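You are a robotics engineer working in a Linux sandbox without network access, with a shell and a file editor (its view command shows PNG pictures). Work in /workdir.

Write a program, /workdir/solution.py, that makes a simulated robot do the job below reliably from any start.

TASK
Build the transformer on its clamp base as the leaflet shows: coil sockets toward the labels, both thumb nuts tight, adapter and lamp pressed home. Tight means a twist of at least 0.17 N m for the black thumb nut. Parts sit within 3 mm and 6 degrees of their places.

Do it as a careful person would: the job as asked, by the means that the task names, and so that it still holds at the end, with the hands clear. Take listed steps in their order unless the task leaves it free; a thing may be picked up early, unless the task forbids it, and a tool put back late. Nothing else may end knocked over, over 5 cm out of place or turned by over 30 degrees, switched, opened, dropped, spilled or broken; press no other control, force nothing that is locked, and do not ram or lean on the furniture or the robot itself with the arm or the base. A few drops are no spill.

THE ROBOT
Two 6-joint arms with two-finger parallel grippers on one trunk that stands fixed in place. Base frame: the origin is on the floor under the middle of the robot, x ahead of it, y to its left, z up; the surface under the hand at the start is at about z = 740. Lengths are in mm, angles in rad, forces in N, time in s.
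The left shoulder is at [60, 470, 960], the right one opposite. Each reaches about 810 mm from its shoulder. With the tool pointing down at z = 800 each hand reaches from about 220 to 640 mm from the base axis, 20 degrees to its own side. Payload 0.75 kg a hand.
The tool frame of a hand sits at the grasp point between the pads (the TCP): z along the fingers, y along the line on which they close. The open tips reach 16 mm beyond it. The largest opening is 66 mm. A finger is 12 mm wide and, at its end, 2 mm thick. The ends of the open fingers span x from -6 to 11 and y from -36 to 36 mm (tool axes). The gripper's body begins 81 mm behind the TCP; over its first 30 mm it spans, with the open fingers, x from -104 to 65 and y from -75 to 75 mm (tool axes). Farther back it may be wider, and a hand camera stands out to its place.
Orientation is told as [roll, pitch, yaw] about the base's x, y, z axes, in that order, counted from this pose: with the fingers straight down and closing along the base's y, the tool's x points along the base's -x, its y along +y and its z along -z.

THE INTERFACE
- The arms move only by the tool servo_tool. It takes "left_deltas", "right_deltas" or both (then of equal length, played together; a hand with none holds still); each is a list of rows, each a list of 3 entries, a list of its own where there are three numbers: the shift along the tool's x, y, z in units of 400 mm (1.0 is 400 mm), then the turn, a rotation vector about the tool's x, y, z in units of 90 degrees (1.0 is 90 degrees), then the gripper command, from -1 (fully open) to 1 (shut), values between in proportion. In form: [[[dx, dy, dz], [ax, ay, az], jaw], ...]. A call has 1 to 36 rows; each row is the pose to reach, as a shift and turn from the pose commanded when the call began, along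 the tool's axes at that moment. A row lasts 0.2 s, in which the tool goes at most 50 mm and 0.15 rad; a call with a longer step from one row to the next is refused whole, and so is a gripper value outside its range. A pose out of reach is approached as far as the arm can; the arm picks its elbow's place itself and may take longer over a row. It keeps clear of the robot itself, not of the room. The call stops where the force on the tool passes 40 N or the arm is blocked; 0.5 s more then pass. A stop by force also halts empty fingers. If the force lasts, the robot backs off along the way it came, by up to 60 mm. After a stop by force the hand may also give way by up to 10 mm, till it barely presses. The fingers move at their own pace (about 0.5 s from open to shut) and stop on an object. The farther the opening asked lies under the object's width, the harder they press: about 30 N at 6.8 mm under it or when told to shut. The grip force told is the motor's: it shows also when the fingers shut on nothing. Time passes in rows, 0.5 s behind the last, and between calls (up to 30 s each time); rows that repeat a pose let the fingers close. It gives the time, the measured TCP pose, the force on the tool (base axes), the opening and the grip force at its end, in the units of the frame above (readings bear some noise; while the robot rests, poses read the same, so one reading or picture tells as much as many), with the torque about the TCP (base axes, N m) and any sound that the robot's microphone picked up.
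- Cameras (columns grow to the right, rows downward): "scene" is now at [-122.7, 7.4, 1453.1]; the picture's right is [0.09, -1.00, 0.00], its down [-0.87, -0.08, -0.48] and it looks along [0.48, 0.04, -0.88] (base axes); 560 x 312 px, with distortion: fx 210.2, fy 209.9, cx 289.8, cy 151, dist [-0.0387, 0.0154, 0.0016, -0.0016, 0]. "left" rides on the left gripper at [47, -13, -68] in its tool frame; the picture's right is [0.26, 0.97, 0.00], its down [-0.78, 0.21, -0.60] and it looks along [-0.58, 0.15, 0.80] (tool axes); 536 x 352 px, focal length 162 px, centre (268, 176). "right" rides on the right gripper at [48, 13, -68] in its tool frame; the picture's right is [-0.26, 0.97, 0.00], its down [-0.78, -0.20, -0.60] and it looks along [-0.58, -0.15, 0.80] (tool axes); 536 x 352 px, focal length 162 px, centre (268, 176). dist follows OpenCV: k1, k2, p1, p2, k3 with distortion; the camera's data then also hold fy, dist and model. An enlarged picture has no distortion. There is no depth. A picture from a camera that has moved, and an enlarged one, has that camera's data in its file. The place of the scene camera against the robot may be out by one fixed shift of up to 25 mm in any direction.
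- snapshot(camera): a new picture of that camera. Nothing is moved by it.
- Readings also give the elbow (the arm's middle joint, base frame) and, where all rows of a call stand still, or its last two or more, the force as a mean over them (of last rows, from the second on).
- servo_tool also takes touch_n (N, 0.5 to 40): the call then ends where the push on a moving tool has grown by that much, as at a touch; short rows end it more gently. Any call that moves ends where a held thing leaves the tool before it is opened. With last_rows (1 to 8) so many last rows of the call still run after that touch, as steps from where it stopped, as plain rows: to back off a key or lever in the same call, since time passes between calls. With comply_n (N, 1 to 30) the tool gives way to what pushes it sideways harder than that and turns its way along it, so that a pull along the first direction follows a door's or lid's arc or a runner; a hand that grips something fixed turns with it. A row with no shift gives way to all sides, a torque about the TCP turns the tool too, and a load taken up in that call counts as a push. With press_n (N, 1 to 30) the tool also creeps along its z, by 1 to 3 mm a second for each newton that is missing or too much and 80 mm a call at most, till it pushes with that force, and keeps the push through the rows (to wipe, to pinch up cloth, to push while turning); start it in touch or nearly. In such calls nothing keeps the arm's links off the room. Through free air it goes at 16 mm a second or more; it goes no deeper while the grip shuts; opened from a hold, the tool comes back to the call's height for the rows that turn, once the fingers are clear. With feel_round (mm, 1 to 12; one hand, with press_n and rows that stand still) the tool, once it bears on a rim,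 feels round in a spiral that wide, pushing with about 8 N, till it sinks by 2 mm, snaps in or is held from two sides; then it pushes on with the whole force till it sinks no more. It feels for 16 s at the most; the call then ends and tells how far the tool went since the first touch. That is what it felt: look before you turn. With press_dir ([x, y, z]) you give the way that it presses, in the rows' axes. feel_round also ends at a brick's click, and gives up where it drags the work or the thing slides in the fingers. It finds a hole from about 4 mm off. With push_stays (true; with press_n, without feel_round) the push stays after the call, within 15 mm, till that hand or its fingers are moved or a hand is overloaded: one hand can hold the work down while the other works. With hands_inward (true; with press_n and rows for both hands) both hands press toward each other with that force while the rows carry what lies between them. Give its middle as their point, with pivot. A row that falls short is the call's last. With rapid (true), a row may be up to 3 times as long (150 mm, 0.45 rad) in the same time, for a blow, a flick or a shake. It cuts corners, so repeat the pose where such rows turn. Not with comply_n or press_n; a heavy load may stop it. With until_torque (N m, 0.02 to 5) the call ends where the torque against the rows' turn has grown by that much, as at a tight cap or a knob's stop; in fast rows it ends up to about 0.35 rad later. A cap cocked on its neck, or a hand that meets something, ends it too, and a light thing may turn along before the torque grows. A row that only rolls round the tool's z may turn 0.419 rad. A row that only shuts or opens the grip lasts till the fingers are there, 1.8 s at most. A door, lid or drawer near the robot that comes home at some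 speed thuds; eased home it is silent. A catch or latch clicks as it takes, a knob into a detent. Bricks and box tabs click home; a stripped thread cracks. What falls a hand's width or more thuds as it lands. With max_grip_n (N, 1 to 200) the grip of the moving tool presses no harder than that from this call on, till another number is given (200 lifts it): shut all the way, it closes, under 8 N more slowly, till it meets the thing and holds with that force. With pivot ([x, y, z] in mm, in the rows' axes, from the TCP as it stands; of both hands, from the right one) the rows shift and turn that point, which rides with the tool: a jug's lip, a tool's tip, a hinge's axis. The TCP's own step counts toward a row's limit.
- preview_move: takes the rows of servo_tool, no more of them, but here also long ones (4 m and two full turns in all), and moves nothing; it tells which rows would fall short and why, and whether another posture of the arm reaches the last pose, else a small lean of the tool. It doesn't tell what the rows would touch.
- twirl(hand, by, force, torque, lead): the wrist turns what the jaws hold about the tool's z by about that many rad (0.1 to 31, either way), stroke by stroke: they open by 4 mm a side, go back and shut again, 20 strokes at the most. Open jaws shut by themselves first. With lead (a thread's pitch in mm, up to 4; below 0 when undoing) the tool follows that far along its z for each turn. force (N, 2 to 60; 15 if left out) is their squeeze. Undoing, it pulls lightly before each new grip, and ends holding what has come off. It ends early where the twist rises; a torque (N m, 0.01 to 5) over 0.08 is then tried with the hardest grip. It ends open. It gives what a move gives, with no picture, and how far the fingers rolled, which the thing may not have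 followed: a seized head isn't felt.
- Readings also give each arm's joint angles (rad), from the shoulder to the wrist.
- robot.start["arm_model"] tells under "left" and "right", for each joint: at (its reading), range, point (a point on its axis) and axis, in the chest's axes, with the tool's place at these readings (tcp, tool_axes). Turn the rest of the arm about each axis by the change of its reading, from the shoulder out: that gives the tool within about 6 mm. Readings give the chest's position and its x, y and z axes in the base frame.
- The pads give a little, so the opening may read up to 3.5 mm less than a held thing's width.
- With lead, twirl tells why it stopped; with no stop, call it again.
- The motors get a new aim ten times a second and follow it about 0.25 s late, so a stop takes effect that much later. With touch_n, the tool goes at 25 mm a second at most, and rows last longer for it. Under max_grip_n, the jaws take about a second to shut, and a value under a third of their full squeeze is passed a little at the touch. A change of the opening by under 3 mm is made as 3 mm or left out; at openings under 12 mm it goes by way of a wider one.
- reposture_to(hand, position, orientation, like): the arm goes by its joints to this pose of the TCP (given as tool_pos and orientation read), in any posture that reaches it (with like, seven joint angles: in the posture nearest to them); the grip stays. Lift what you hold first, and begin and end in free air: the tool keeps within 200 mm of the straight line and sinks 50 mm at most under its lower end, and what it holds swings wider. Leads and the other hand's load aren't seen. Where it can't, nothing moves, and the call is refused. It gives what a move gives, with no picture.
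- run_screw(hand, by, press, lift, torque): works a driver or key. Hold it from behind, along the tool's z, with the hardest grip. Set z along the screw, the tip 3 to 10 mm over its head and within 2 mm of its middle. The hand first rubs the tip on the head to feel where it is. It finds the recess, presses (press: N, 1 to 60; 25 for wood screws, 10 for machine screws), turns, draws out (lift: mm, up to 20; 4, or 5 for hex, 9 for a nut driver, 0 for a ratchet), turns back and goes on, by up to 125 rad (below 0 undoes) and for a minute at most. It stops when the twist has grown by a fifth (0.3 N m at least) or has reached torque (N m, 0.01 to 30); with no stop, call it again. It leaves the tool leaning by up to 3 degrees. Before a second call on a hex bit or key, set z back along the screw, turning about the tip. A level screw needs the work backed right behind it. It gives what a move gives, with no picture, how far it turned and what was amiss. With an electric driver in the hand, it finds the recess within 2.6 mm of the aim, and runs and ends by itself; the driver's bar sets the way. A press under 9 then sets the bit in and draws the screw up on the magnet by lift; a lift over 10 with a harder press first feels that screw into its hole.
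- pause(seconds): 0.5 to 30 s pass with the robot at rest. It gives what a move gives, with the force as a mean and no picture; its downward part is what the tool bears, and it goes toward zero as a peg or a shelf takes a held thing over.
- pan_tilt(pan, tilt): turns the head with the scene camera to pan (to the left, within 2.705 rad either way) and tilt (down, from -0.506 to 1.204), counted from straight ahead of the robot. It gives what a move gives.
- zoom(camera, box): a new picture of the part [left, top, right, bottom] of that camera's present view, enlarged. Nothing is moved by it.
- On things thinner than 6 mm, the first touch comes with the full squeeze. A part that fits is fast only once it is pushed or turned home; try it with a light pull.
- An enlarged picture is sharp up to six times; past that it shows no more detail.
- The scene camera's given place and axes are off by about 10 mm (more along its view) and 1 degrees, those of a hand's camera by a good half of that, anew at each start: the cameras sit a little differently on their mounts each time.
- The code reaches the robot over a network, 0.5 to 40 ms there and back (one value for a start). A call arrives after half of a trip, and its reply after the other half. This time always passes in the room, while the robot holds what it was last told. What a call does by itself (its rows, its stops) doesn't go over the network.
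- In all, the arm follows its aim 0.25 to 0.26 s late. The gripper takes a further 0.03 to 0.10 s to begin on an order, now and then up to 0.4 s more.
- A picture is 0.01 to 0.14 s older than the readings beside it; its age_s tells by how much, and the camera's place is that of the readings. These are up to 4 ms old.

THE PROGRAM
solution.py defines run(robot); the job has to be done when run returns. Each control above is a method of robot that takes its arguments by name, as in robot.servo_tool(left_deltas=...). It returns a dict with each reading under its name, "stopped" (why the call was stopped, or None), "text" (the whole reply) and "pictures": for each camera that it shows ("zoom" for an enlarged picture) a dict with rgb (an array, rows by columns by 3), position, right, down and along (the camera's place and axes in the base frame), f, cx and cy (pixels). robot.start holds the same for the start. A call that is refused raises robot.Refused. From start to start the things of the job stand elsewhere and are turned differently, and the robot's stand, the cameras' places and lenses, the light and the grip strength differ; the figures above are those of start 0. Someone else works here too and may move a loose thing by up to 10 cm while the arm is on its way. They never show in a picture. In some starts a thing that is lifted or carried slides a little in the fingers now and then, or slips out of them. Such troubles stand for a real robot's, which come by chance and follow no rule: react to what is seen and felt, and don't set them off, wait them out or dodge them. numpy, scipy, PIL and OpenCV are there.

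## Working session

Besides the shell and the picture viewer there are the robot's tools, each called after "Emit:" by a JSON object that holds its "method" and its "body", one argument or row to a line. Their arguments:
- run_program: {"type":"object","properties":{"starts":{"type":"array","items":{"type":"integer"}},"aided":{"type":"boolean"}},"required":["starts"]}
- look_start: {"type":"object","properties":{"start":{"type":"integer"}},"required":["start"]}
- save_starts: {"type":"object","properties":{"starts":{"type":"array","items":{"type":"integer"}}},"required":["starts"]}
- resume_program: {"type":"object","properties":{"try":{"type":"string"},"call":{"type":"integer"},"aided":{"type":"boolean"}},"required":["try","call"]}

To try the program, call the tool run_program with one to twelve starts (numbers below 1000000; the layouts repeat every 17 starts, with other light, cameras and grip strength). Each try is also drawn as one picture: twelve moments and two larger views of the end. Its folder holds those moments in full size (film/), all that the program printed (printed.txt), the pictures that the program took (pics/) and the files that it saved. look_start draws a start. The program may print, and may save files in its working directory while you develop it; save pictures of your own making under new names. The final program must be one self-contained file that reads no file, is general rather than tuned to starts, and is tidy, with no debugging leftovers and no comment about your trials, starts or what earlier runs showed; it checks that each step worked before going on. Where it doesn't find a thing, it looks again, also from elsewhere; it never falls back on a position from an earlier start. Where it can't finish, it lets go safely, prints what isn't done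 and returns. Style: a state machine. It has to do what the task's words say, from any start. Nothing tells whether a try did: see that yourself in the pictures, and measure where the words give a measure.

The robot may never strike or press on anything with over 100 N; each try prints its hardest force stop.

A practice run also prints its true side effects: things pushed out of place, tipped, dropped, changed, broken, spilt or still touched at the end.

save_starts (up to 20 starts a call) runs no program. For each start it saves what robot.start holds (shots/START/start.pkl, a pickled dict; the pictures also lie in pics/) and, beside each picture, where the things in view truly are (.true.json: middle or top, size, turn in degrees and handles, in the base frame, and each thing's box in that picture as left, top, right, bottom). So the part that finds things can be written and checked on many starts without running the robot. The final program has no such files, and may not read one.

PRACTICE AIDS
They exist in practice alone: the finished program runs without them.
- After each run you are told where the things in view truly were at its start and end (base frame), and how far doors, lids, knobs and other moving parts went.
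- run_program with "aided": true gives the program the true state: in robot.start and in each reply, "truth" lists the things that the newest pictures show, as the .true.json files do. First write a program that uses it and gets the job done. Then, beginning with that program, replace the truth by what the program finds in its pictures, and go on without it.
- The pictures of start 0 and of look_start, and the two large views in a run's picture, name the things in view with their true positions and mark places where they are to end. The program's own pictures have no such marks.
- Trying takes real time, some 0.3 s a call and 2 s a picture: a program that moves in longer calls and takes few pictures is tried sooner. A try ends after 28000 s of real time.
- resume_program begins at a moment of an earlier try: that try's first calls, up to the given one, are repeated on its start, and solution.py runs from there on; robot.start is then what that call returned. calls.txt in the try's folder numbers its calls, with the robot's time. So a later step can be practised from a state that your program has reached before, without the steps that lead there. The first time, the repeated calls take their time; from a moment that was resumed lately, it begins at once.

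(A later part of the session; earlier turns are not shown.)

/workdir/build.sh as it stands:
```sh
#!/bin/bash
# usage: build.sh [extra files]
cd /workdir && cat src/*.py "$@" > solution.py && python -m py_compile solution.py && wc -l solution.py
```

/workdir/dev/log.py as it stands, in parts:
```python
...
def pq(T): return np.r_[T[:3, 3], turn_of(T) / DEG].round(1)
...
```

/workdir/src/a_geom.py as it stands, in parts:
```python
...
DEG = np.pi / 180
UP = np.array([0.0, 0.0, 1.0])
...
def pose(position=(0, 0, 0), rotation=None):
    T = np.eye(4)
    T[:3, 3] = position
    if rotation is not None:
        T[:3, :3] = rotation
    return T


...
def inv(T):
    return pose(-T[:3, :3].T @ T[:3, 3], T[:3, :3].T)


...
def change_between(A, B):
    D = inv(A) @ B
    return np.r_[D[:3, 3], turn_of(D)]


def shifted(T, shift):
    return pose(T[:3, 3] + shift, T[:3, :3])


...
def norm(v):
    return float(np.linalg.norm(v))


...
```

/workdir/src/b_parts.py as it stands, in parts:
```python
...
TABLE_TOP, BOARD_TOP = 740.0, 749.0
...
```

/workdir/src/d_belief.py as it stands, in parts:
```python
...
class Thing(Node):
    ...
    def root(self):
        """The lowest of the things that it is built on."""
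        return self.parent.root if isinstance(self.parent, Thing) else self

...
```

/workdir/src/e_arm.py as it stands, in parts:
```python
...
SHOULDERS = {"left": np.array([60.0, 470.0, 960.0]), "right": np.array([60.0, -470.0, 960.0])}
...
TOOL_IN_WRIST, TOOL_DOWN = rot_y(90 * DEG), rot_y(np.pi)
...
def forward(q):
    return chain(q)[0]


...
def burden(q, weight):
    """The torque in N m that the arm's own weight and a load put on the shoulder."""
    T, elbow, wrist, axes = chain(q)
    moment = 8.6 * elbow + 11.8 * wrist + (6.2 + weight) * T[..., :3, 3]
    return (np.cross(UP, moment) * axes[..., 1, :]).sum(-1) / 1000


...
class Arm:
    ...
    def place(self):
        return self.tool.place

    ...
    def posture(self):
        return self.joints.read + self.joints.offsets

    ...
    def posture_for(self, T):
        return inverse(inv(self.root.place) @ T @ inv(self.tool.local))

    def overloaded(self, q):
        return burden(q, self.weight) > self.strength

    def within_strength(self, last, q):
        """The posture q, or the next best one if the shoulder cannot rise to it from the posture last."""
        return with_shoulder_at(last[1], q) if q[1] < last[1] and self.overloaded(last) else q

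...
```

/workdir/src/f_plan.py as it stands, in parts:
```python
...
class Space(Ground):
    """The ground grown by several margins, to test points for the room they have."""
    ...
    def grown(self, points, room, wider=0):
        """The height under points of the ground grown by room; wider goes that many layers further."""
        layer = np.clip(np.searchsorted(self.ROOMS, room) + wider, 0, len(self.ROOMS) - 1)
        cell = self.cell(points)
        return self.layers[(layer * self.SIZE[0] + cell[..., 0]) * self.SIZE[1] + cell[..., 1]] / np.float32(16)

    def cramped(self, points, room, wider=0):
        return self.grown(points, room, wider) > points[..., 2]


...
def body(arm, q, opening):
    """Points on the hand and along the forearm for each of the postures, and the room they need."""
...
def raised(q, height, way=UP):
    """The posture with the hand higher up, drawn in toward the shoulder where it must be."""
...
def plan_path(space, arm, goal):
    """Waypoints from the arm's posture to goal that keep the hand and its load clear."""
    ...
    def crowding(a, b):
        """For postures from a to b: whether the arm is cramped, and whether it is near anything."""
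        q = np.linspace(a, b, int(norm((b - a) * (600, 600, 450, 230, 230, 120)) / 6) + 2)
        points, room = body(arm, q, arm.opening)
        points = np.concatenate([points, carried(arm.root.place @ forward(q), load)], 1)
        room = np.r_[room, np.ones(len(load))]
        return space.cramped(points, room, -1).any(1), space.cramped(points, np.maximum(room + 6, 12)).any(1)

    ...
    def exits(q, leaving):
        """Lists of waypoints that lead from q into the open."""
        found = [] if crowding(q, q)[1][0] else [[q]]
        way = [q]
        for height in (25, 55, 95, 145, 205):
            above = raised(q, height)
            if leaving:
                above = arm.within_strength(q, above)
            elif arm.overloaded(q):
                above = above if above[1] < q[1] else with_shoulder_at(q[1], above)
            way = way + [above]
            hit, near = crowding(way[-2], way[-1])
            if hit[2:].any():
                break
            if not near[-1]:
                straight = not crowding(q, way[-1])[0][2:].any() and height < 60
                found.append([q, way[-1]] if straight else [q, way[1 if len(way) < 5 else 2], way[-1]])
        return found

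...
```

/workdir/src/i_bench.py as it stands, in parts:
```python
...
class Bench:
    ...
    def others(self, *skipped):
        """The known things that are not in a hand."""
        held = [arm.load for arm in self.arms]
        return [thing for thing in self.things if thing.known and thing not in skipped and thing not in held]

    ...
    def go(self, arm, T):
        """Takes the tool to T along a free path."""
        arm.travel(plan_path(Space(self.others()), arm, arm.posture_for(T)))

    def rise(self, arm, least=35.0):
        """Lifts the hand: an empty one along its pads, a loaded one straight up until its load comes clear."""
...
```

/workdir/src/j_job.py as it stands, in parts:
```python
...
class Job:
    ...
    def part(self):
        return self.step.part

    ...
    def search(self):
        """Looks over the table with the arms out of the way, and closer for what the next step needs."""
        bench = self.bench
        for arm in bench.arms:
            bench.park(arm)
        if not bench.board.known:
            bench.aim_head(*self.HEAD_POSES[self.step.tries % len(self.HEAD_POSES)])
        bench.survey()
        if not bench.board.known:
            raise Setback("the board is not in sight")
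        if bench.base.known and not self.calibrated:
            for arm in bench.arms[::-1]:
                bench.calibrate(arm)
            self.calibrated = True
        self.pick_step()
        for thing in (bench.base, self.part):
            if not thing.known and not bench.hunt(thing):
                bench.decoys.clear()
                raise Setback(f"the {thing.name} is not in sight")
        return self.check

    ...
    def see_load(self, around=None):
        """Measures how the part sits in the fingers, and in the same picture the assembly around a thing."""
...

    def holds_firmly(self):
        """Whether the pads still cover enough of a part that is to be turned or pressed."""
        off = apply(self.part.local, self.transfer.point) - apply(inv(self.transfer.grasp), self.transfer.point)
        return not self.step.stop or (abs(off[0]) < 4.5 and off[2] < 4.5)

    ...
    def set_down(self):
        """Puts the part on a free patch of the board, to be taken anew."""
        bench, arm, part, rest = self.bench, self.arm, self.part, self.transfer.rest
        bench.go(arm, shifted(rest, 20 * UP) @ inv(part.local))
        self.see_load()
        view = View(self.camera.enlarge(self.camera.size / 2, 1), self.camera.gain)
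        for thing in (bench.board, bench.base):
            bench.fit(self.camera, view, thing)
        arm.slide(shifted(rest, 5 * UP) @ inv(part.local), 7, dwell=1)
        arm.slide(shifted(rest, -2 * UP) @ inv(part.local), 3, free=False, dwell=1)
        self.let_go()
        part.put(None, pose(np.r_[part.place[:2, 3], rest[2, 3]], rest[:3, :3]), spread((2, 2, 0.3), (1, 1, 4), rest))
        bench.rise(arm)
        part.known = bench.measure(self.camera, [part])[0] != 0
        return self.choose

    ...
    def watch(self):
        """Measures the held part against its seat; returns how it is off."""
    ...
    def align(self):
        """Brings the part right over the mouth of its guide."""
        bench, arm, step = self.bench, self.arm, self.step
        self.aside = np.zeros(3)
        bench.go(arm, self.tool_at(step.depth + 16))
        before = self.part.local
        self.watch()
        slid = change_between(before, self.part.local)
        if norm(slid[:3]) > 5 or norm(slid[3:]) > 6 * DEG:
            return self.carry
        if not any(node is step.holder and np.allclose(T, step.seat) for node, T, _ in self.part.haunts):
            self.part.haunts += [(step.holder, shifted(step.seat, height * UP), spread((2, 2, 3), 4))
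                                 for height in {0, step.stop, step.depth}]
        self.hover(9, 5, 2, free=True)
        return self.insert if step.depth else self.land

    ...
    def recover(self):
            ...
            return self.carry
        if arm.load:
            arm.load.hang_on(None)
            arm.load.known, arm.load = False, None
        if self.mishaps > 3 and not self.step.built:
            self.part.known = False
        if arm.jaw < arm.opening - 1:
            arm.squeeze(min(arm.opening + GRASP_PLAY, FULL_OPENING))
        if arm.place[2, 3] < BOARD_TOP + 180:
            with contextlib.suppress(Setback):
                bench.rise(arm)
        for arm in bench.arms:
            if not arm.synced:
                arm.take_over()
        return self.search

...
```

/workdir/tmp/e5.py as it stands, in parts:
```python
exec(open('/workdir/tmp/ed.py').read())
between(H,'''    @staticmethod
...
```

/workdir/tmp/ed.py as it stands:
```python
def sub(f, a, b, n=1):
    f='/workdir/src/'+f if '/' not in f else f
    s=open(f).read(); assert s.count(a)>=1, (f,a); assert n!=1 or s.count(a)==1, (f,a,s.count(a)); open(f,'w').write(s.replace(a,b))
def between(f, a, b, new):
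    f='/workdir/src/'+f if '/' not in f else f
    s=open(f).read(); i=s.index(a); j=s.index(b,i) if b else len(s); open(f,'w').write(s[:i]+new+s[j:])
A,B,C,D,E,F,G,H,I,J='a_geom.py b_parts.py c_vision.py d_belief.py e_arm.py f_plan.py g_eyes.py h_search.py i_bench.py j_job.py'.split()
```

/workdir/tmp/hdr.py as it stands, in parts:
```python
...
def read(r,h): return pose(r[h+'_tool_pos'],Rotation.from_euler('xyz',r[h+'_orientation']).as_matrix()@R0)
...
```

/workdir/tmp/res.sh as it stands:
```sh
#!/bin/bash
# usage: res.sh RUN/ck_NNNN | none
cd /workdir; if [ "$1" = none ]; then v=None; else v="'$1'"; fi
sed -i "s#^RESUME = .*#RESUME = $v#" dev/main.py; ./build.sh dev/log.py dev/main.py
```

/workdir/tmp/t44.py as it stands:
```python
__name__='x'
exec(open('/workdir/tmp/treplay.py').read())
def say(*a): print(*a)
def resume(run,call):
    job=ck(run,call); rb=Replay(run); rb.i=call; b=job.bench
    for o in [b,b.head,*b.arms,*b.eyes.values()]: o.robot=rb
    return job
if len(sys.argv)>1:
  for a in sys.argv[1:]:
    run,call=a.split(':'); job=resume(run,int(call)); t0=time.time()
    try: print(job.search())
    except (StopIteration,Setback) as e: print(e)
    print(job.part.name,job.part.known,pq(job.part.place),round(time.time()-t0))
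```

```bash
cd /workdir && ls runs/057_start131 | grep ck | tail -3; cat > tmp/t81.py <<'EOF'
import sys
sys.argv=sys.argv[:1]
exec(open('/workdir/tmp/t44.py').read())
job=resume('057_start131',788); b=job.bench; arm=b.arms[1]
print(arm.side,arm.posture.round(2),pq(arm.place),arm.strength,burden(arm.posture,arm.weight),arm.overloaded(arm.posture),arm.opening,arm.jaw)
space=Space(b.others())
q=arm.posture
for h in (0,25,55,95,145,205):
    a=raised(q,h); a2=arm.within_strength(q,a)
    for x in (a,a2):
        p,room=body(arm,x[None],arm.opening)
        d=(space.grown(p,room,-1)-p[...,2])[0]; n=(space.grown(p,np.maximum(room+6,12))-p[...,2])[0]
        print(h,x.round(2),(arm.root.place@forward(x))[:3,3].round(),'hit',d.max().round(1),p[0,d.argmax()].round(),room[d.argmax()],'near',n.max().round(1),p[0,n.argmax()].round(),room[n.argmax()])
EOF
python tmp/t81.py; sed -n 1,140p src/e_arm.py
```

```text
ck_0737_choose.pkl
ck_0788_choose.pkl
ck_0788_search.pkl
right [ 1.38  0.75  1.5  -1.    0.99  1.94] [297.2   5.  813.9  -3.8 133.8  -1.3] 14.6 10.99875135679235 False 27.7 28.0
0 [ 1.38  0.75  1.5  -1.    0.99  1.94] [297.   5. 813.] hit 17.6 [182.  27. 832.] 6 near 28.9 [191.  27. 824.] 6
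0 [ 1.38  0.75  1.5  -1.    0.99  1.94] [297.   5. 813.] hit 17.6 [182.  27. 832.] 6 near 28.9 [191.  27. 824.] 6
25 [ 1.38  0.7   1.49 -0.97  1.02  1.89] [297.   5. 838.] hit -7.4 [182.  27. 857.] 6 near 3.9 [191.  28. 849.] 6
25 [ 1.38  0.7   1.49 -0.97  1.02  1.89] [297.   5. 838.] hit -7.4 [182.  27. 857.] 6 near 3.9 [191.  28. 849.] 6
55 [ 1.38  0.64  1.48 -0.94  1.06  1.82] [297.   6. 868.] hit -37.4 [182.  28. 887.] 6 near -26.1 [191.  28. 879.] 6
55 [ 1.38  0.64  1.48 -0.94  1.06  1.82] [297.   6. 868.] hit -37.4 [182.  28. 887.] 6 near -26.1 [191.  28. 879.] 6
95 [ 1.38  0.57  1.45 -0.9   1.12  1.74] [297.   6. 908.] hit -77.4 [182.  28. 927.] 6 near -66.1 [191.  28. 919.] 6
95 [ 1.38  0.57  1.45 -0.9   1.12  1.74] [297.   6. 908.] hit -77.4 [182.  28. 927.] 6 near -66.1 [191.  28. 919.] 6
145 [ 1.38  0.51  1.39 -0.85  1.21  1.63] [296.   6. 958.] hit -127.4 [182.  28. 977.] 6 near -116.1 [191.  28. 969.] 6
145 [ 1.38  0.51  1.39 -0.85  1.21  1.63] [296.   6. 958.] hit -127.4 [182.  28. 977.] 6 near -116.1 [191.  28. 969.] 6
205 [ 1.38  0.46  1.27 -0.81  1.32  1.49] [ 296.    6. 1018.] hit -187.4 [ 182.   28. 1037.] 6 near -175.1 [ 190.   28. 1029.] 6
205 [ 1.38  0.46  1.27 -0.81  1.32  1.49] [ 296.    6. 1018.] hit -187.4 [ 182.   28. 1037.] 6 near -175.1 [ 190.   28. 1029.] 6


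# ---------------------------------------------------------------------------
# Kinematics, for whole arrays of postures at once
# ---------------------------------------------------------------------------

SHOULDERS = {"left": np.array([60.0, 470.0, 960.0]), "right": np.array([60.0, -470.0, 960.0])}
UPPER_ARM, ELBOW_SET, FOREARM, HAND_LENGTH = np.hypot(60, 300), np.arctan2(60, 300), 300.0, 199.7
TOOL_IN_WRIST, TOOL_DOWN = rot_y(90 * DEG), rot_y(np.pi)
LOWEST = np.array([-2.0, -1.5, 0.42, -2.9, 0.22, -2.95])
HIGHEST = np.array([2.0, 1.19, 2.95, 2.9, 2.0, 2.95])


def spin(axis, angles):
    i, j = (axis + 1) % 3, (axis + 2) % 3
    R = np.zeros(np.shape(angles) + (3, 3))
    R[..., axis, axis] = 1
    R[..., i, i] = R[..., j, j] = np.cos(angles)
    R[..., j, i] = np.sin(angles)
    R[..., i, j] = -R[..., j, i]
    return R


def chain(q):
    """Tool pose, elbow, wrist and joint axes, from the shoulder."""
    q = np.moveaxis(np.asarray(q, float), -1, 0)
    waist = spin(2, q[0])
    elbow = waist @ spin(1, q[1]) @ np.array([60.0, 0, 300])
    forearm = waist @ spin(1, q[1] + q[2] - 90 * DEG)
    wrist = elbow + FOREARM * forearm[..., 0]
    pitched = forearm @ spin(0, q[3]) @ spin(1, q[4])
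    T = np.zeros(q.shape[1:] + (4, 4))
    T[..., :3, :3] = pitched @ spin(0, q[5]) @ TOOL_IN_WRIST
    T[..., :3, 3], T[..., 3, 3] = wrist + HAND_LENGTH * pitched[..., 0], 1
    axes = [waist[..., 2], waist[..., 1], waist[..., 1], forearm[..., 0], pitched[..., 1], pitched[..., 0]]
    return T, elbow, wrist, np.stack(axes, -2)


def forward(q):
    return chain(q)[0]


def jacobian(q):
    """Change of the tool's pose, along its own axes, per change of each joint."""
    T, elbow, wrist, axes = chain(q)
    levers = T[:3, 3] - np.array([np.zeros(3), np.zeros(3), elbow, wrist, wrist, wrist])
    return np.hstack([np.cross(axes, levers) @ T[:3, :3], axes @ T[:3, :3]]).T


def inverse(T):
    """Joint angles with the elbow up and the wrist bent forward; a stretched arm if out of reach."""
    wrist = T[..., :3, 3] - HAND_LENGTH * T[..., :3, 2]
    out, up = np.hypot(wrist[..., 0], wrist[..., 1]), wrist[..., 2]
    cosine = (out ** 2 + up ** 2 - UPPER_ARM ** 2 - FOREARM ** 2) / (2 * UPPER_ARM * FOREARM)
    bend = np.arccos(np.clip(cosine, -1, 0.99))
    waist = np.arctan2(wrist[..., 1], wrist[..., 0])
    lift = np.arctan2(out, up) - np.arctan2(FOREARM * np.sin(bend), UPPER_ARM + FOREARM * np.cos(bend))
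    M = np.swapaxes(spin(2, waist) @ spin(1, lift + bend - 90 * DEG), -1, -2) @ T[..., :3, :3] @ TOOL_IN_WRIST.T
    return np.stack([waist, lift - ELBOW_SET, bend + ELBOW_SET, np.arctan2(M[..., 1, 0], -M[..., 2, 0]),
                     np.arccos(np.clip(M[..., 0, 0], -1, 1)), np.arctan2(M[..., 0, 1], M[..., 0, 2])], -1)


def strain(q, leeway=0.0):
    """A cost that rises toward the limits of the joints and is infinite near them."""
    spare = np.minimum(q - LOWEST, HIGHEST - q) - (0, 0.03, 0.1, 0.1, 0.08, 0.1)
    cost = (ramp(spare, 0.35, 0) ** 2).sum(-1) + 3 * ramp(spare[..., 1], 0, -0.04) + 0.04 * q[..., 3] ** 2
    return np.where((spare > -np.maximum(leeway, (0, 0.04, 0, 0, 0, 0))).all(-1), cost, np.inf)


def burden(q, weight):
    """The torque in N m that the arm's own weight and a load put on the shoulder."""
    T, elbow, wrist, axes = chain(q)
    moment = 8.6 * elbow + 11.8 * wrist + (6.2 + weight) * T[..., :3, 3]
    return (np.cross(UP, moment) * axes[..., 1, :]).sum(-1) / 1000


def with_shoulder_at(angle, q):
    """A posture that puts the tool where q does, and tilts it as little as the shoulder's angle allows."""
    T, others, weights = forward(q), [0, 2, 3, 4, 5], np.array([1, 1, 1, 40, 40, 40])
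    held = q + (angle - q[1]) * np.array([0, 1, -1.5, 0, 0.5, 0])
    for _ in range(5):
        J = jacobian(held)[:, others] * weights[:, None]
        held[others] += np.linalg.lstsq(J, change_between(forward(held), T) * weights, rcond=None)[0]
        held[others] = np.clip(held, np.minimum(LOWEST, q), np.maximum(HIGHEST, q))[others]
    return held


def blend(A, B, part):
    return nudge(A, part * change_between(A, B))


# ---------------------------------------------------------------------------
# Driving an arm
# ---------------------------------------------------------------------------

class Setback(Exception):
    """A step has not worked; the job may go on after a fresh look."""


class Linkage(Node):
    """The joints: their readings, and the offsets by which the true angles differ."""

    def __init__(self, belief, root, read):
        self.belief, self.parent, self.read, self.offsets = belief, root, read, np.zeros(6)
        self.slot = belief.add(self, np.diag([0.008, 0.008, 0.008, 0.025, 0.025, 0.045]) ** 2)

    @property
    def local(self):
        return forward(self.read + self.offsets)

    def slope(self):
        return adjoint(self.place) @ jacobian(self.read + self.offsets)

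    def shift(self, change):
        self.offsets = self.offsets + change


class Drive:
    """How far the aim must lead each soft joint: its sag, plus its friction in the way it moves.

    A Kalman filter learns the rest: a drift of the tool's pose that changes as the aim moves on,
    and for each joint an offset and more or less friction."""

    STIFFNESS = np.array([100.0, 265, 227, 50, 100, 20])  # N m / rad
    SAG = np.array([0, 26, 9.5, 38, 17.6, 0]) / 1000  # rad, with the hand 500 mm out from the joint
    FRICTION = np.array([2.3, 2.9, 2.8, 2.3, 2.9, 2.6]) / 1000
    LOAD_FRICTION = np.array([0, 17.3, 5.6, 0, 0, 0]) / 1000
    SCATTER = np.diag(np.repeat([0.7, 0.002, 0.001, 0.0007], [3, 3, 6, 6]) ** 2)
    MEMORY = np.repeat([30.0, 1000, 1e5], 6)  # mm

    def __init__(self):
        self.learned, self.covariance = np.zeros(18), self.SCATTER.copy()

    def slope(self, q, way):
        to_tool = np.kron(np.eye(2), forward(q)[:3, :3].T)
        return np.c_[np.linalg.solve(jacobian(q), to_tool), np.eye(6), np.diag(way)]

    def lead(self, q, way, push, weight):
        """push is the force that the tool is to exert and weight what it carries, in N."""
        T, elbow, wrist, axes = chain(q)
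```

```bash
cd /workdir && sed -n 140,364p src/e_arm.py
```

```text
        T, elbow, wrist, axes = chain(q)
        joints = np.array([np.zeros(3), np.zeros(3), elbow, wrist, wrist, wrist])
        lever = (np.cross((wrist + T[:3, 3]) / 2 - joints, UP) * axes).sum(1) / 500
        bend = jacobian(q)[:3].T @ ((push + weight * UP) @ T[:3, :3]) / 1000 / self.STIFFNESS
        friction = self.FRICTION + self.LOAD_FRICTION * np.abs(lever) * (1 + weight / 25)
        return self.SAG * lever + bend + way * friction + self.slope(q, way) @ self.learned

    def forget(self, distance):
        kept = np.exp(-distance / self.MEMORY)
        self.learned *= kept
        self.covariance = self.covariance * np.outer(kept, kept) + self.SCATTER * (1 - kept ** 2)

    def learn(self, q, way, moved, shortfall):
        """Returns the part of the joints' shortfall that is real, not rounding of the encoders."""
        H = self.slope(q, way) * moved[:, None]
        cross = self.covariance @ H.T
        gain = cross @ np.linalg.inv(H @ cross + 0.001 ** 2 * np.eye(6))
        self.learned += gain @ shortfall
        self.covariance -= gain @ cross.T
        return H @ gain @ shortfall


class Arm:
    """One arm. Its aim is what the servo is told, and its goal the joint readings which that is meant to give."""

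    CAMERAS = {
        "left": pose((47.4, -12.5, -68), Rotation.from_euler("ZX", (75.16, -36.63), degrees=True).as_matrix()),
        "right": pose((47.3, 12.5, -67.8), Rotation.from_euler("ZX", (104.84, -36.62), degrees=True).as_matrix())}
    SLACK = spread(0.7, 0.2)
    ROUNDING = 0.0014  # of the joint readings

    def __init__(self, robot, side, belief):
        self.robot, self.side = robot, side
        self.root = Node(belief, None, pose(SHOULDERS[side]), spread((2, 2, 3), 0.15))
        self.joints = Linkage(belief, self.root, self.reading(robot.start))
        self.tool = Node(belief, self.joints, np.eye(4), self.SLACK)
        self.camera = Node(belief, self.tool, self.CAMERAS[side], spread((4, 4, 9), 0.6))
        self.drive, self.push, self.way = Drive(), np.zeros(3), np.zeros(6)
        self.aim = self.goal = self.joints.read
        self.jaw, self.load, self.reply, self.synced = FULL_OPENING, None, robot.start, False
        self.strength = 14.6  # N m: under a greater burden the shoulder holds, but cannot rise
        self.grudges = []  # poses of the tool at which something has failed
        self.sounds = ""

    @property
    def place(self):
        return self.tool.place

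    @property
    def opening(self):
        return self.reply[self.side + "_gripper_width"]

    @property
    def posture(self):
        return self.joints.read + self.joints.offsets

    @property
    def weight(self):
        return self.load.kind.weight if self.load else 0

    @property
    def twist(self):
        """The torque against a clockwise roll."""
        return -self.place[:3, 2] @ self.reply[self.side + "_wrist_torque"]

    def reading(self, reply):
        """The joint readings, refined by the finer reading of the tool's pose."""
        mirror = -1 if self.side == "left" else 1
        q = np.delete(reply[self.side + "_joint angles"], 2) * (mirror, 1, 1, mirror, 1, mirror)
        told = pose(reply[self.side + "_tool_pos"] - SHOULDERS[self.side],
                    Rotation.from_euler("xyz", reply[self.side + "_orientation"]).as_matrix() @ TOOL_DOWN)
        weights = np.array([0.004] * 3 + [1.0] * 3)
        J, miss = jacobian(q) * weights[:, None], change_between(forward(q), told) * weights
        return q + np.linalg.solve(J.T @ J + np.eye(6), J.T @ miss)

    def take_over(self):
        """Sets the servo's aim to a known pose near the present one, as rows count from it."""
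        aim = self.aim_for(self.joints.read, np.zeros(6))
        T = forward(aim)
        try:
            self.reply = self.robot.reposture_to(
                hand=self.side, position=(T[:3, 3] + SHOULDERS[self.side]).tolist(),
                orientation=Rotation.from_matrix(T[:3, :3] @ TOOL_DOWN).as_euler("xyz").tolist(),
                like=list(self.reply[self.side + "_joint angles"]))
        except self.robot.Refused:
            return
        self.aim, self.way, self.goal, self.synced = aim, np.zeros(6), self.joints.read, True
        self.check_stop()
        self.note(self.reading(self.reply))

    def check_stop(self):
        """After a stop the servo aims at the pose in which the arm rests; at the end of its reach, near that."""
        stopped = self.reply["stopped"]
        if stopped or "out of reach" in self.reply["text"]:
            self.goal, self.synced = self.reading(self.reply), False
            self.aim = self.goal if stopped else self.aim_for(self.goal, self.way)
            self.note(self.goal)
            raise Setback(f"the {self.side} arm was stopped: {stopped or 'out of reach'}")

    def posture_for(self, T):
        return inverse(inv(self.root.place) @ T @ inv(self.tool.local))

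    def overloaded(self, q):
        return burden(q, self.weight) > self.strength

    def within_strength(self, last, q):
        """The posture q, or the next best one if the shoulder cannot rise to it from the posture last."""
        return with_shoulder_at(last[1], q) if q[1] < last[1] and self.overloaded(last) else q

    def place_at(self, q):
        return self.root.place @ forward(q) @ self.tool.local

    @staticmethod
    def row(origin, aim, jaw):
        step = change_between(forward(origin), forward(aim))
        return [list(step[:3] / 400), list(step[3:] / (90 * DEG)), 1 - 2 * jaw / FULL_OPENING]

    def send(self, aims, jaws=None, **options):
        """Plays one row for each aim, split into as many rows and calls as the servo needs."""
        rows, last = [], self.aim
        for aim, jaw in zip(aims, jaws or [self.jaw] * len(aims)):
            step = change_between(forward(last), forward(aim))
            pure_roll = norm(step[:5] * (1, 1, 1, 200, 200)) < 1e-6
            count = int(max(norm(step[:3]) / 47, norm(step[3:]) / (0.41 if pure_roll else 0.142))) + 1
            rows += [(last + (aim - last) * (k + 1) / count, jaw) for k in range(count)]
            last = aim
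        while rows:
            origin, deltas = self.aim, []
            while rows and len(deltas) < 36 and not (deltas and norm(deltas[-1][1]) > 1.7):
                self.aim, self.jaw = rows.pop(0)
                deltas.append(self.row(origin, self.aim, self.jaw))
            self.reply = self.robot.servo_tool(**{self.side + "_deltas": deltas}, **options)
            self.sounds += str(self.reply.get("heard", ""))
            self.check_stop()
        return self.reading(self.reply)

    def note(self, read):
        distance = norm((read - self.joints.read) * (500, 500, 300, 200, 200, 100))
        self.tool.fade(np.exp(-distance / 100), self.SLACK)
        self.tool.doubt(spread(0.4, 0.1))
        self.joints.read = read

    def aim_for(self, goal, way):
        return goal + self.drive.lead(goal, way, self.push, self.weight)

    def follow(self, postures, free=True, dwell=0):
        """Goes through the postures, a row for each. A move that is not free may meet resistance."""
        start = last = self.joints.read if free else self.goal
        rows, way = [], self.way
        for q in postures:
            goal = self.within_strength(last + self.joints.offsets, q) - self.joints.offsets
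            moving = np.abs(goal - last) > 0.0003
            way, last = np.where(moving, np.sign(goal - last), way), np.where(moving, goal, last)
            rows.append((goal, way))
        step = change_between(forward(self.aim), forward(self.aim_for(goal, way)))
        self.drive.forget(norm(step[:3]) + 380 * norm(step[3:]) + 0.5)
        try:
            read = self.send([self.aim_for(*row) for row in rows + rows[-1:] * dwell])
        except Setback:
            if goal[1] < self.joints.read[1] - 0.02 and burden(self.posture, self.weight) > 13.8:
                self.strength = min(self.strength, burden(self.posture, self.weight) - 0.3)
            raise
        self.goal, self.way = goal, way
        if free and self.synced:
            moved = last != start
            real = self.drive.learn(goal, way, moved, goal - read)
            read = np.clip(np.where(moved, goal - real, start), read - self.ROUNDING, read + self.ROUNDING)
        self.note(read)

    def travel(self, waypoints):
        """Goes along straight lines in joint space, easing in and out of each."""
        postures, last = [], self.posture
        for q in waypoints:
            along_way = forward(np.linspace(last, q, 8))
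            steps = np.array([change_between(a, b) for a, b in zip(along_way, along_way[1:])])
            distance, angle = np.linalg.norm(steps.reshape(-1, 2, 3), axis=2).sum(0)
            rows = np.arange(int(max(distance / 34, angle / 0.115, np.abs(q - last).max() / 0.14)) + 3)
            speed = np.minimum(np.minimum(rows + 1, rows[::-1] + 0.7), 3)
            postures += [last + (q - last) * part for part in speed.cumsum() / speed.sum()]
            last = q
        self.follow(postures, dwell=1)

    def slide(self, T, pace=10.0, free=True, dwell=0):
        """Takes the tool straight to T at pace mm a row."""
        start = self.place if free else self.place_at(self.goal + self.joints.offsets)
        step = change_between(start, T)
        count = int(max(norm(step[:3]), 120 * norm(step[3:])) / pace) + 1
        postures = np.array([self.posture_for(blend(start, T, (k + 1) / count)) for k in range(count)])
        beyond = np.maximum(LOWEST - postures, postures - HIGHEST).max() > 0.07
        if beyond or np.abs(np.diff(postures, axis=0, prepend=[self.posture])).max() > 1:
            raise Setback(f"the {self.side} arm cannot reach")
        self.follow(postures, free, dwell)

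    def bear_down(self, force):
        """Leans straight down with a force on what stops the tool; returns whether the servo can aim so far."""
        sinking = np.linalg.solve(jacobian(self.goal), np.r_[-forward(self.goal)[2, :3], 0, 0, 0])
        self.push, self.way = -force * UP, np.tanh(sinking / 0.0004)
        aim = self.aim_for(self.goal, self.way)
        preview = self.robot.preview_move(**{self.side + "_deltas": [self.row(self.aim, aim, self.jaw)]})
        if "fall short" in preview["text"]:
            return False
        self.note(self.send([aim] * 6))
        return True

    def roll(self, angle):
        """Turns the last joint alone to an angle."""
        way = np.r_[self.way[:5], np.sign(angle - self.posture[5])]
        goal = np.r_[self.goal[:5], angle - self.joints.offsets[5]]
        aim = np.r_[self.aim[:5], self.aim_for(goal, way)[5]]
        read = self.send(np.linspace(self.aim, aim, int(abs(aim[5] - self.aim[5]) / 0.41) + 2)[1:])
        self.goal, self.way = goal, way
        self.note(np.clip(np.r_[self.joints.read[:5], goal[5]], read - self.ROUNDING, read + self.ROUNDING))

    def squeeze(self, opening):
        """Opens or shuts the fingers and leaves the aim as it is."""
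        read = self.send([self.aim] * 2, [opening] * 2)
        self.note(np.clip(self.joints.read, read - self.ROUNDING, read + self.ROUNDING))

    def set_jaw(self, opening, **options):
        """Opens or shuts the fingers while the joints rest in the middle of their friction."""
        self.way, self.goal = np.zeros(6), self.joints.read
        aim = self.aim_for(self.goal, self.way)
        opening = float(np.clip(opening, 0, FULL_OPENING))
        read = self.send([aim] * 3, [self.jaw, opening, opening], **options)
        self.note(np.clip(self.goal, read - self.ROUNDING, read + self.ROUNDING))
```

```bash
cd /workdir && cat > tmp/e6.py <<'EOF'
exec(open('/workdir/tmp/ed.py').read())
sub(F,'''        """For postures from a to b: whether the arm is cramped, and whether it is near anything."""''','''        """For postures from a to b: which points of the arm are cramped, and whether it is near anything."""''')
sub(F,'''        return space.cramped(points, room, -1).any(1), space''','''        return space.cramped(points, room, -1), space''')
sub(F,'''        """Lists of waypoints that lead from q into the open."""
        found = [] if crowding(q, q)[1][0] else [[q]]
        way = [q]
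''','''        """Lists of waypoints that lead from q into the open. What is cramped already may still rise."""
        hit, near = crowding(q, q)
        found, way, watched = [] if near[0] else [[q]], [q], ~(hit[0] & leaving)
''')
sub(F,'''            if hit[2:].any():
                break''','''            if hit[2:, watched].any():
                break''')
sub(F,'''not crowding(q, way[-1])[0][2:].any() and''','''not crowding(q, way[-1])[0][2:, watched].any() and''')
sub(J,'''        if arm.place[2, 3] < BOARD_TOP + 180:
            with contextlib.suppress(Setback):
                bench.rise(arm)
        for arm in bench.arms:
            if not arm.synced:
''','''        for arm in bench.arms:
            if arm.place[2, 3] < BOARD_TOP + 180:
                with contextlib.suppress(Setback):
                    bench.rise(arm)
            if not arm.synced:
''')
sub(J,'''        bench.go(arm, shifted(rest, 20 * UP) @ inv(part.local))
        self.see_load()
''','''        bench.go(arm, shifted(rest, 20 * UP) @ inv(part.local))
        held = part.local
        self.see_load()
        if self.has_slid(held):
            return self.carry
''')
sub(J,'''        before = self.part.local
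        self.watch()
        slid = change_between(before, self.part.local)
        if norm(slid[:3]) > 5 or norm(slid[3:]) > 6 * DEG:
            return self.carry
''','''        held = self.part.local
        self.watch()
        if self.has_slid(held):
            return self.carry
''')
sub(J,'''    def holds_firmly(self):''','''    def has_slid(self, held):
        """Whether the part sits so differently from the pose held that the way must be planned anew."""
        slid = change_between(held, self.part.local)
        return norm(slid[:3]) > 5 or norm(slid[3:]) > 6 * DEG

    def holds_firmly(self):''')
EOF
python tmp/e6.py; tmp/res.sh none >/dev/null; cat >> tmp/t81.py <<'EOF'
T = pose((300, SHOULDERS[arm.side][1], 1080), TOOL_DOWN)
print(np.round(plan_path(space,arm,arm.posture_for(T)),2))
EOF
python tmp/t81.py | tail -4; awk '/adapter (left|right) at/{f=1} f' runs/057_start131/trace.txt | sed -n 18,52p | cut -c1-150; ls runs/057_start131/fits | tail -22
```

```text
205 [ 1.38  0.46  1.27 -0.81  1.32  1.49] [ 296.    6. 1018.] hit -187.4 [ 182.   28. 1037.] 6 near -175.1 [ 190.   28. 1029.] 6
205 [ 1.38  0.46  1.27 -0.81  1.32  1.49] [ 296.    6. 1018.] hit -187.4 [ 182.   28. 1037.] 6 near -175.1 [ 190.   28. 1029.] 6
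[[ 1.38  0.64  1.48 -0.94  1.06  1.82]
 [-0.01 -0.39  1.91  0.    1.64 -0.01]]
[755 840s] == set_down (1883)
[757 843s]    fit r adapter NO n28 s0.13 v0.46 m132 [ 2.6  4.6  5.9  4.2 -1.5 -0.7]
[758 843s]    fit r adapter NO n30 s0.18 v0.42 m8 [ 0.4  4.1  9.9  3.6 -7.6  0.4]
[758 843s] SETBACK adapter it has slid in the fingers
[758 843s] == recover (1890)
[761 845s]    fit s base ok n432 s0.74 v0.43 m1 [ 0.   0.5  0.4 -0.1  0.1 -0.2]
[762 845s]    fit r adapter NO n28 s0.19 v0.43 m5 [ 0.8  4.6  8.   3.7 -6.2  1.8]
[763 845s]    fit r adapter NO n29 s0.20 v0.42 m3 [ 0.7  4.5  8.3  2.9 -6.5  1.6]
[763 845s] SETBACK adapter it has slid in the fingers
[763 845s] == recover (1896)
[766 847s]    fit s base ok n394 s0.65 v0.42 m1 [ 0.2  0.2  0.4 -0.1  0.1 -0.1]
[767 847s]    fit r adapter NO n43 s0.16 v0.46 m4 [  2.9   7.9  -2.7  21.6 -10.8  -1.4]
[768 847s]    fit r adapter NO n50 s0.28 v0.49 m1 [ -2.7  -5.8  -8.4 -10.4   4.1  -3.4]
[768 847s] SETBACK adapter it has slid in the fingers
[768 847s] == recover (1903)
[771 850s]    fit s base ok n411 s0.67 v0.44 m1 [ 0.6  0.3 -0.7 -0.1  0.1 -0.1]
[772 850s]    fit r adapter NO n41 s0.23 v0.43 m4 [ 2.5 11.3 -5.3  4.   4.6  2.6]
[773 850s]    fit r adapter ok n44 s0.31 v0.50 m6 [  1.2  10.7 -10.  -29.3  17.1   5.7]
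[773 850s] == carry (1909)
[773 850s] == set_down (1910)
[775 855s]    fit r adapter NO n45 s0.22 v0.51 m2 [-0.4 -0.3  0.4  0.3  0.4 -0.6]
[776 855s]    fit r adapter NO n44 s0.22 v0.51 m1 [-2.4 -1.7  1.2  0.1  1.1 -2.4]
[776 855s] SETBACK adapter it has slid in the fingers
[776 855s] == recover (1920)
[779 857s]    fit s base ok n262 s0.67 v0.27 m1 [ 0.8  0.3 -0.8 -0.1  0.  -0.1]
[780 857s]    fit r adapter ok n88 s0.68 v0.59 m17 [-14.2  -3.1 -14.    3.5  14.6  -7.6]
[780 857s] == carry (1925)
[780 857s] == set_down (1926)
[782 859s]    fit r adapter ok n103 s0.75 v0.60 m1 [-0.5 -0.   0.1 -0.2  0.4 -0.3]
[783 859s]    fit r board ok n132 s0.56 v0.81 m1 [-0.5 -0.1 -1.3 -0.1  0.2  0. ]
[783 859s]    fit r base ok n172 s0.57 v0.45 m5 [-1.7  1.2  1.   0.2 -0.1  0.1]
[788 865s]    fit r adapter ok n183 s0.71 v1.00 m2 [ 0.5 -0.4 -1.3 -0.4  0.1 -0.3]
[788 865s] == choose (1941)
[788 865s] adapter left at [324.8   1.8 757.5   0.3 127.4 127. ] grasp [  0.   12.6   5.6  95.8 -95.8  47.3] rest False
[788 865s] == approach (1942)
0768_right_0.pkl
0771_scene.jpg
0771_scene_0.pkl
0772_right.jpg
0772_right_0.pkl
0773_right.jpg
0773_right_0.pkl
0775_right.jpg
0775_right_0.pkl
0776_right.jpg
0776_right_0.pkl
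0779_scene.jpg
0779_scene_0.pkl
0780_right.jpg
0780_right_0.pkl
0782_right.jpg
0782_right_0.pkl
0783_right.jpg
0783_right_0.pkl
0783_right_1.pkl
0788_right.jpg
0788_right_0.pkl
```

```bash
cd /workdir && rm -f tmp/a.png; F=runs/057_start131/fits; python tools.py tmp/a.png 3 0.7 $F/0752_right.jpg $F/0755_right.jpg $F/0757_right.jpg $F/0758_right.jpg $F/0773_right.jpg $F/0780_right.jpg; sed -n 1,221p src/c_vision.py | sed -n 95,221p
```

```text
        facing = np.where(rim, np.maximum(front1, front2), np.minimum(front1, front2))[index]
        self.inside = np.where((self.inside == "iron") & (facing < 0.4), "steel", self.inside)  # it then mirrors
        across = self.run[:, ::-1] * (1, -1)
        outward = view.project(apply(T, self.local + 0.1 * out[index])) - self.pixel
        self.across = across * np.where((across * outward).sum(1) < 0, -1, 1)[:, None]
        self.sharp = self.rim | (self.outside != "")
        self.slope = self.slope_along(view, T, self.across)

    def __len__(self):
        return len(self.index)

    def slope_along(self, view, T, way):
        """How far each point moves along way in the picture for a change of the pose."""
        depth = self.seen[:, 2:]
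        g = np.c_[way, -(way * self.seen[:, :2] / depth).sum(1)] * view.f / depth @ T[:3, :3]
        return np.c_[g, np.cross(self.local, g)]

    def evidence(self, view, reach):
        """For each point and each offset across its edge, how well the picture shows that edge."""
        offsets = np.arange(-reach - 3, reach + 4)
        line = self.pixel[:, None] + offsets[:, None] * self.across[:, None]
        tone = sum(sample(view.rgb, line + k * self.run[:, None]) for k in (-1.5, 0, 1.5)) / 3
        step = np.linalg.norm(tone[:, 4:-2] - tone[:, 2:-4], axis=2)
        contrast = step / np.sqrt(2 * (tone[:, 4:-2] + tone[:, 2:-4]).mean(2) + 32)
        colour = np.ones_like(step)
        for name in set(self.inside) - {"steel"}:
            mine = self.inside == name
            paint = sample(view.paint(name), line[mine])
            inner, outer = np.maximum(paint[:, :-6], paint[:, 1:-5]), paint[:, 6:]
            apart = np.where(self.sharp[mine, None], 1 - 0.5 * outer, 0.2 + 0.8 * outer)
            colour[mine] = (0.1 + 0.9 * inner) * apart
        for name in set(self.outside) - {""}:
            mine = self.outside == name
            paint = sample(view.paint(name), line[mine])
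            colour[mine] *= 0.3 + 0.7 * np.maximum(paint[:, 6:], paint[:, 5:-1])
        colour[self.inside == "steel"] *= 0.6
        return step, ramp(contrast, 0.25, 1.2) * colour * view.holds(line[:, 3:-3], 1)


class Fit:
    """Fits the pose T of a shape in the camera's frame, given its covariance beforehand."""

    PIXEL_ERROR = 1.6

    def __init__(self, view, shape, T, covariance, blockers=(), seed=0):
        self.view, self.shape, self.blockers = view, shape, blockers
        self.expected, self.T = T, T
        self.covariance, self.firmness = covariance, np.linalg.inv(covariance)
        self.count, self.support, self.visible, self.in_view = 0, 0.0, 0.0, 0
        self.information, self.pull = np.zeros((6, 6)), np.zeros(6)
        self._search(np.random.default_rng(seed))
        for reach, widths in ((9, (4, 3, 2)), (6, (2, 1.5, 1.1)), (4, (1.1, 0.9, 0.8))):
            if not self._refine(reach, widths):
                break

    @property
    def change(self):
        return change_between(self.expected, self.T)

    @property
    def in_plain_view(self):
        return self.in_view > 30 and self.visible > 0.2

    def _search(self, random):
        """Coarse to fine random search for the pose that puts the edges on likely pixels."""
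        scatter = self.covariance * 1.5
        for _ in range(4):
            edge = Outline(self.view, self.shape, self.T, self.blockers, spacing=7)
            if len(edge) < 8:
                return
            doubt = np.sqrt(np.percentile(np.einsum("ij,jk,ik->i", edge.slope, scatter, edge.slope), 75))
            if doubt < 1.5:
                return
            reach = int(min(3 * doubt + 4, 120))
            trust, way = np.where(edge.sharp, 1, 0.4), unit(edge.slope[:, :3])
            rarity = np.einsum("ij,jk,ik->i", way, np.linalg.inv(way.T * trust @ way / trust.sum() + 0.1 * LEVEL), way)
            score = (edge.evidence(self.view, reach)[1] * (trust * rarity / rarity.mean())[:, None]).astype(np.float32)
            blur = max(1.0, doubt / 4)
            score = cv2.dilate(score, np.ones((1, 2 * int(blur / 1.5) + 1), np.uint8))
            score = cv2.GaussianBlur(score, (0, 1), blur, borderType=cv2.BORDER_REPLICATE)
            offset, mean = self.change, np.zeros(6)
            rows = np.arange(len(edge))
            for count in (2500, 600, 600):
                tries = mean + random.standard_normal((count, 6)) @ np.linalg.cholesky(scatter).T
                tries[0] = mean
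                at = np.clip(tries @ edge.slope.T + reach + 0.5, 0, 2 * reach).astype(int)
                cost = np.einsum("ij,jk,ik->i", tries + offset, self.firmness, tries + offset)
                mean = tries[np.argmax(score[rows, at].mean(1) - 0.003 * cost)]
                scatter = scatter * 0.3
            scatter = scatter * 0.16 / 0.3 ** 3
            self.T = nudge(self.T, mean)

    def _refine(self, reach, widths):
        """Draws the edges toward the steps in tone near them; returns whether enough of them are in view."""
        edge = Outline(self.view, self.shape, self.T, self.blockers)
        self.in_view, self.visible = len(edge), len(edge) / max(edge.unblocked, 1)
        if len(edge) < 8:
            self.count, self.support = 0, 0.0
            return False
        step, score = edge.evidence(self.view, reach + 1)
        before, at, after = step[:, :-2], step[:, 1:-1], step[:, 2:]
        strength = (at >= before) * (at > after) * score[:, 1:-1]
        bend = np.minimum(before - 2 * at + after, -1e-6)
        place = np.arange(-reach, reach + 1) + np.clip(0.5 * (before - after) / bend, -0.5, 0.5)
        trust = np.where(edge.sharp, 1, 0.35) / self.PIXEL_ERROR ** 2
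        offset, move = self.change, np.zeros(6)
        for width in np.repeat(widths, 2):
            likely = strength * np.exp(-0.5 * ((place - (edge.slope @ move)[:, None]) / width) ** 2)
            total = likely.sum(1)
            found = (likely * place).sum(1) / (total + 1e-9)
            weight = total / (total + 0.15)
            weighted = edge.slope.T * weight * trust / max(1, width)
            self.information = weighted @ edge.slope
            move = np.linalg.solve(self.information + self.firmness, weighted @ found - self.firmness @ offset)
        self.T = nudge(self.T, move)
        self.pull = (self.information + self.firmness) @ self.change
        self.edge, self.weight = edge, weight  #dev
        self.count = float(weight.sum())
        self.support = self._weakest_share(unit(edge.slope[:, :3]), trust / trust.max(), weight)
        return True

    @staticmethod
    def _weakest_share(way, trust, found):
        """The share of edges found, among those that tell about a shift in the worst direction."""
        slack = (5 + 0.02 * trust.sum()) * LEVEL
        achieved = way.T * trust * found @ way + np.average(found, weights=trust) * slack
        return float(np.linalg.eigvals(np.linalg.solve(way.T * trust @ way + slack, achieved)).real.min())
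```

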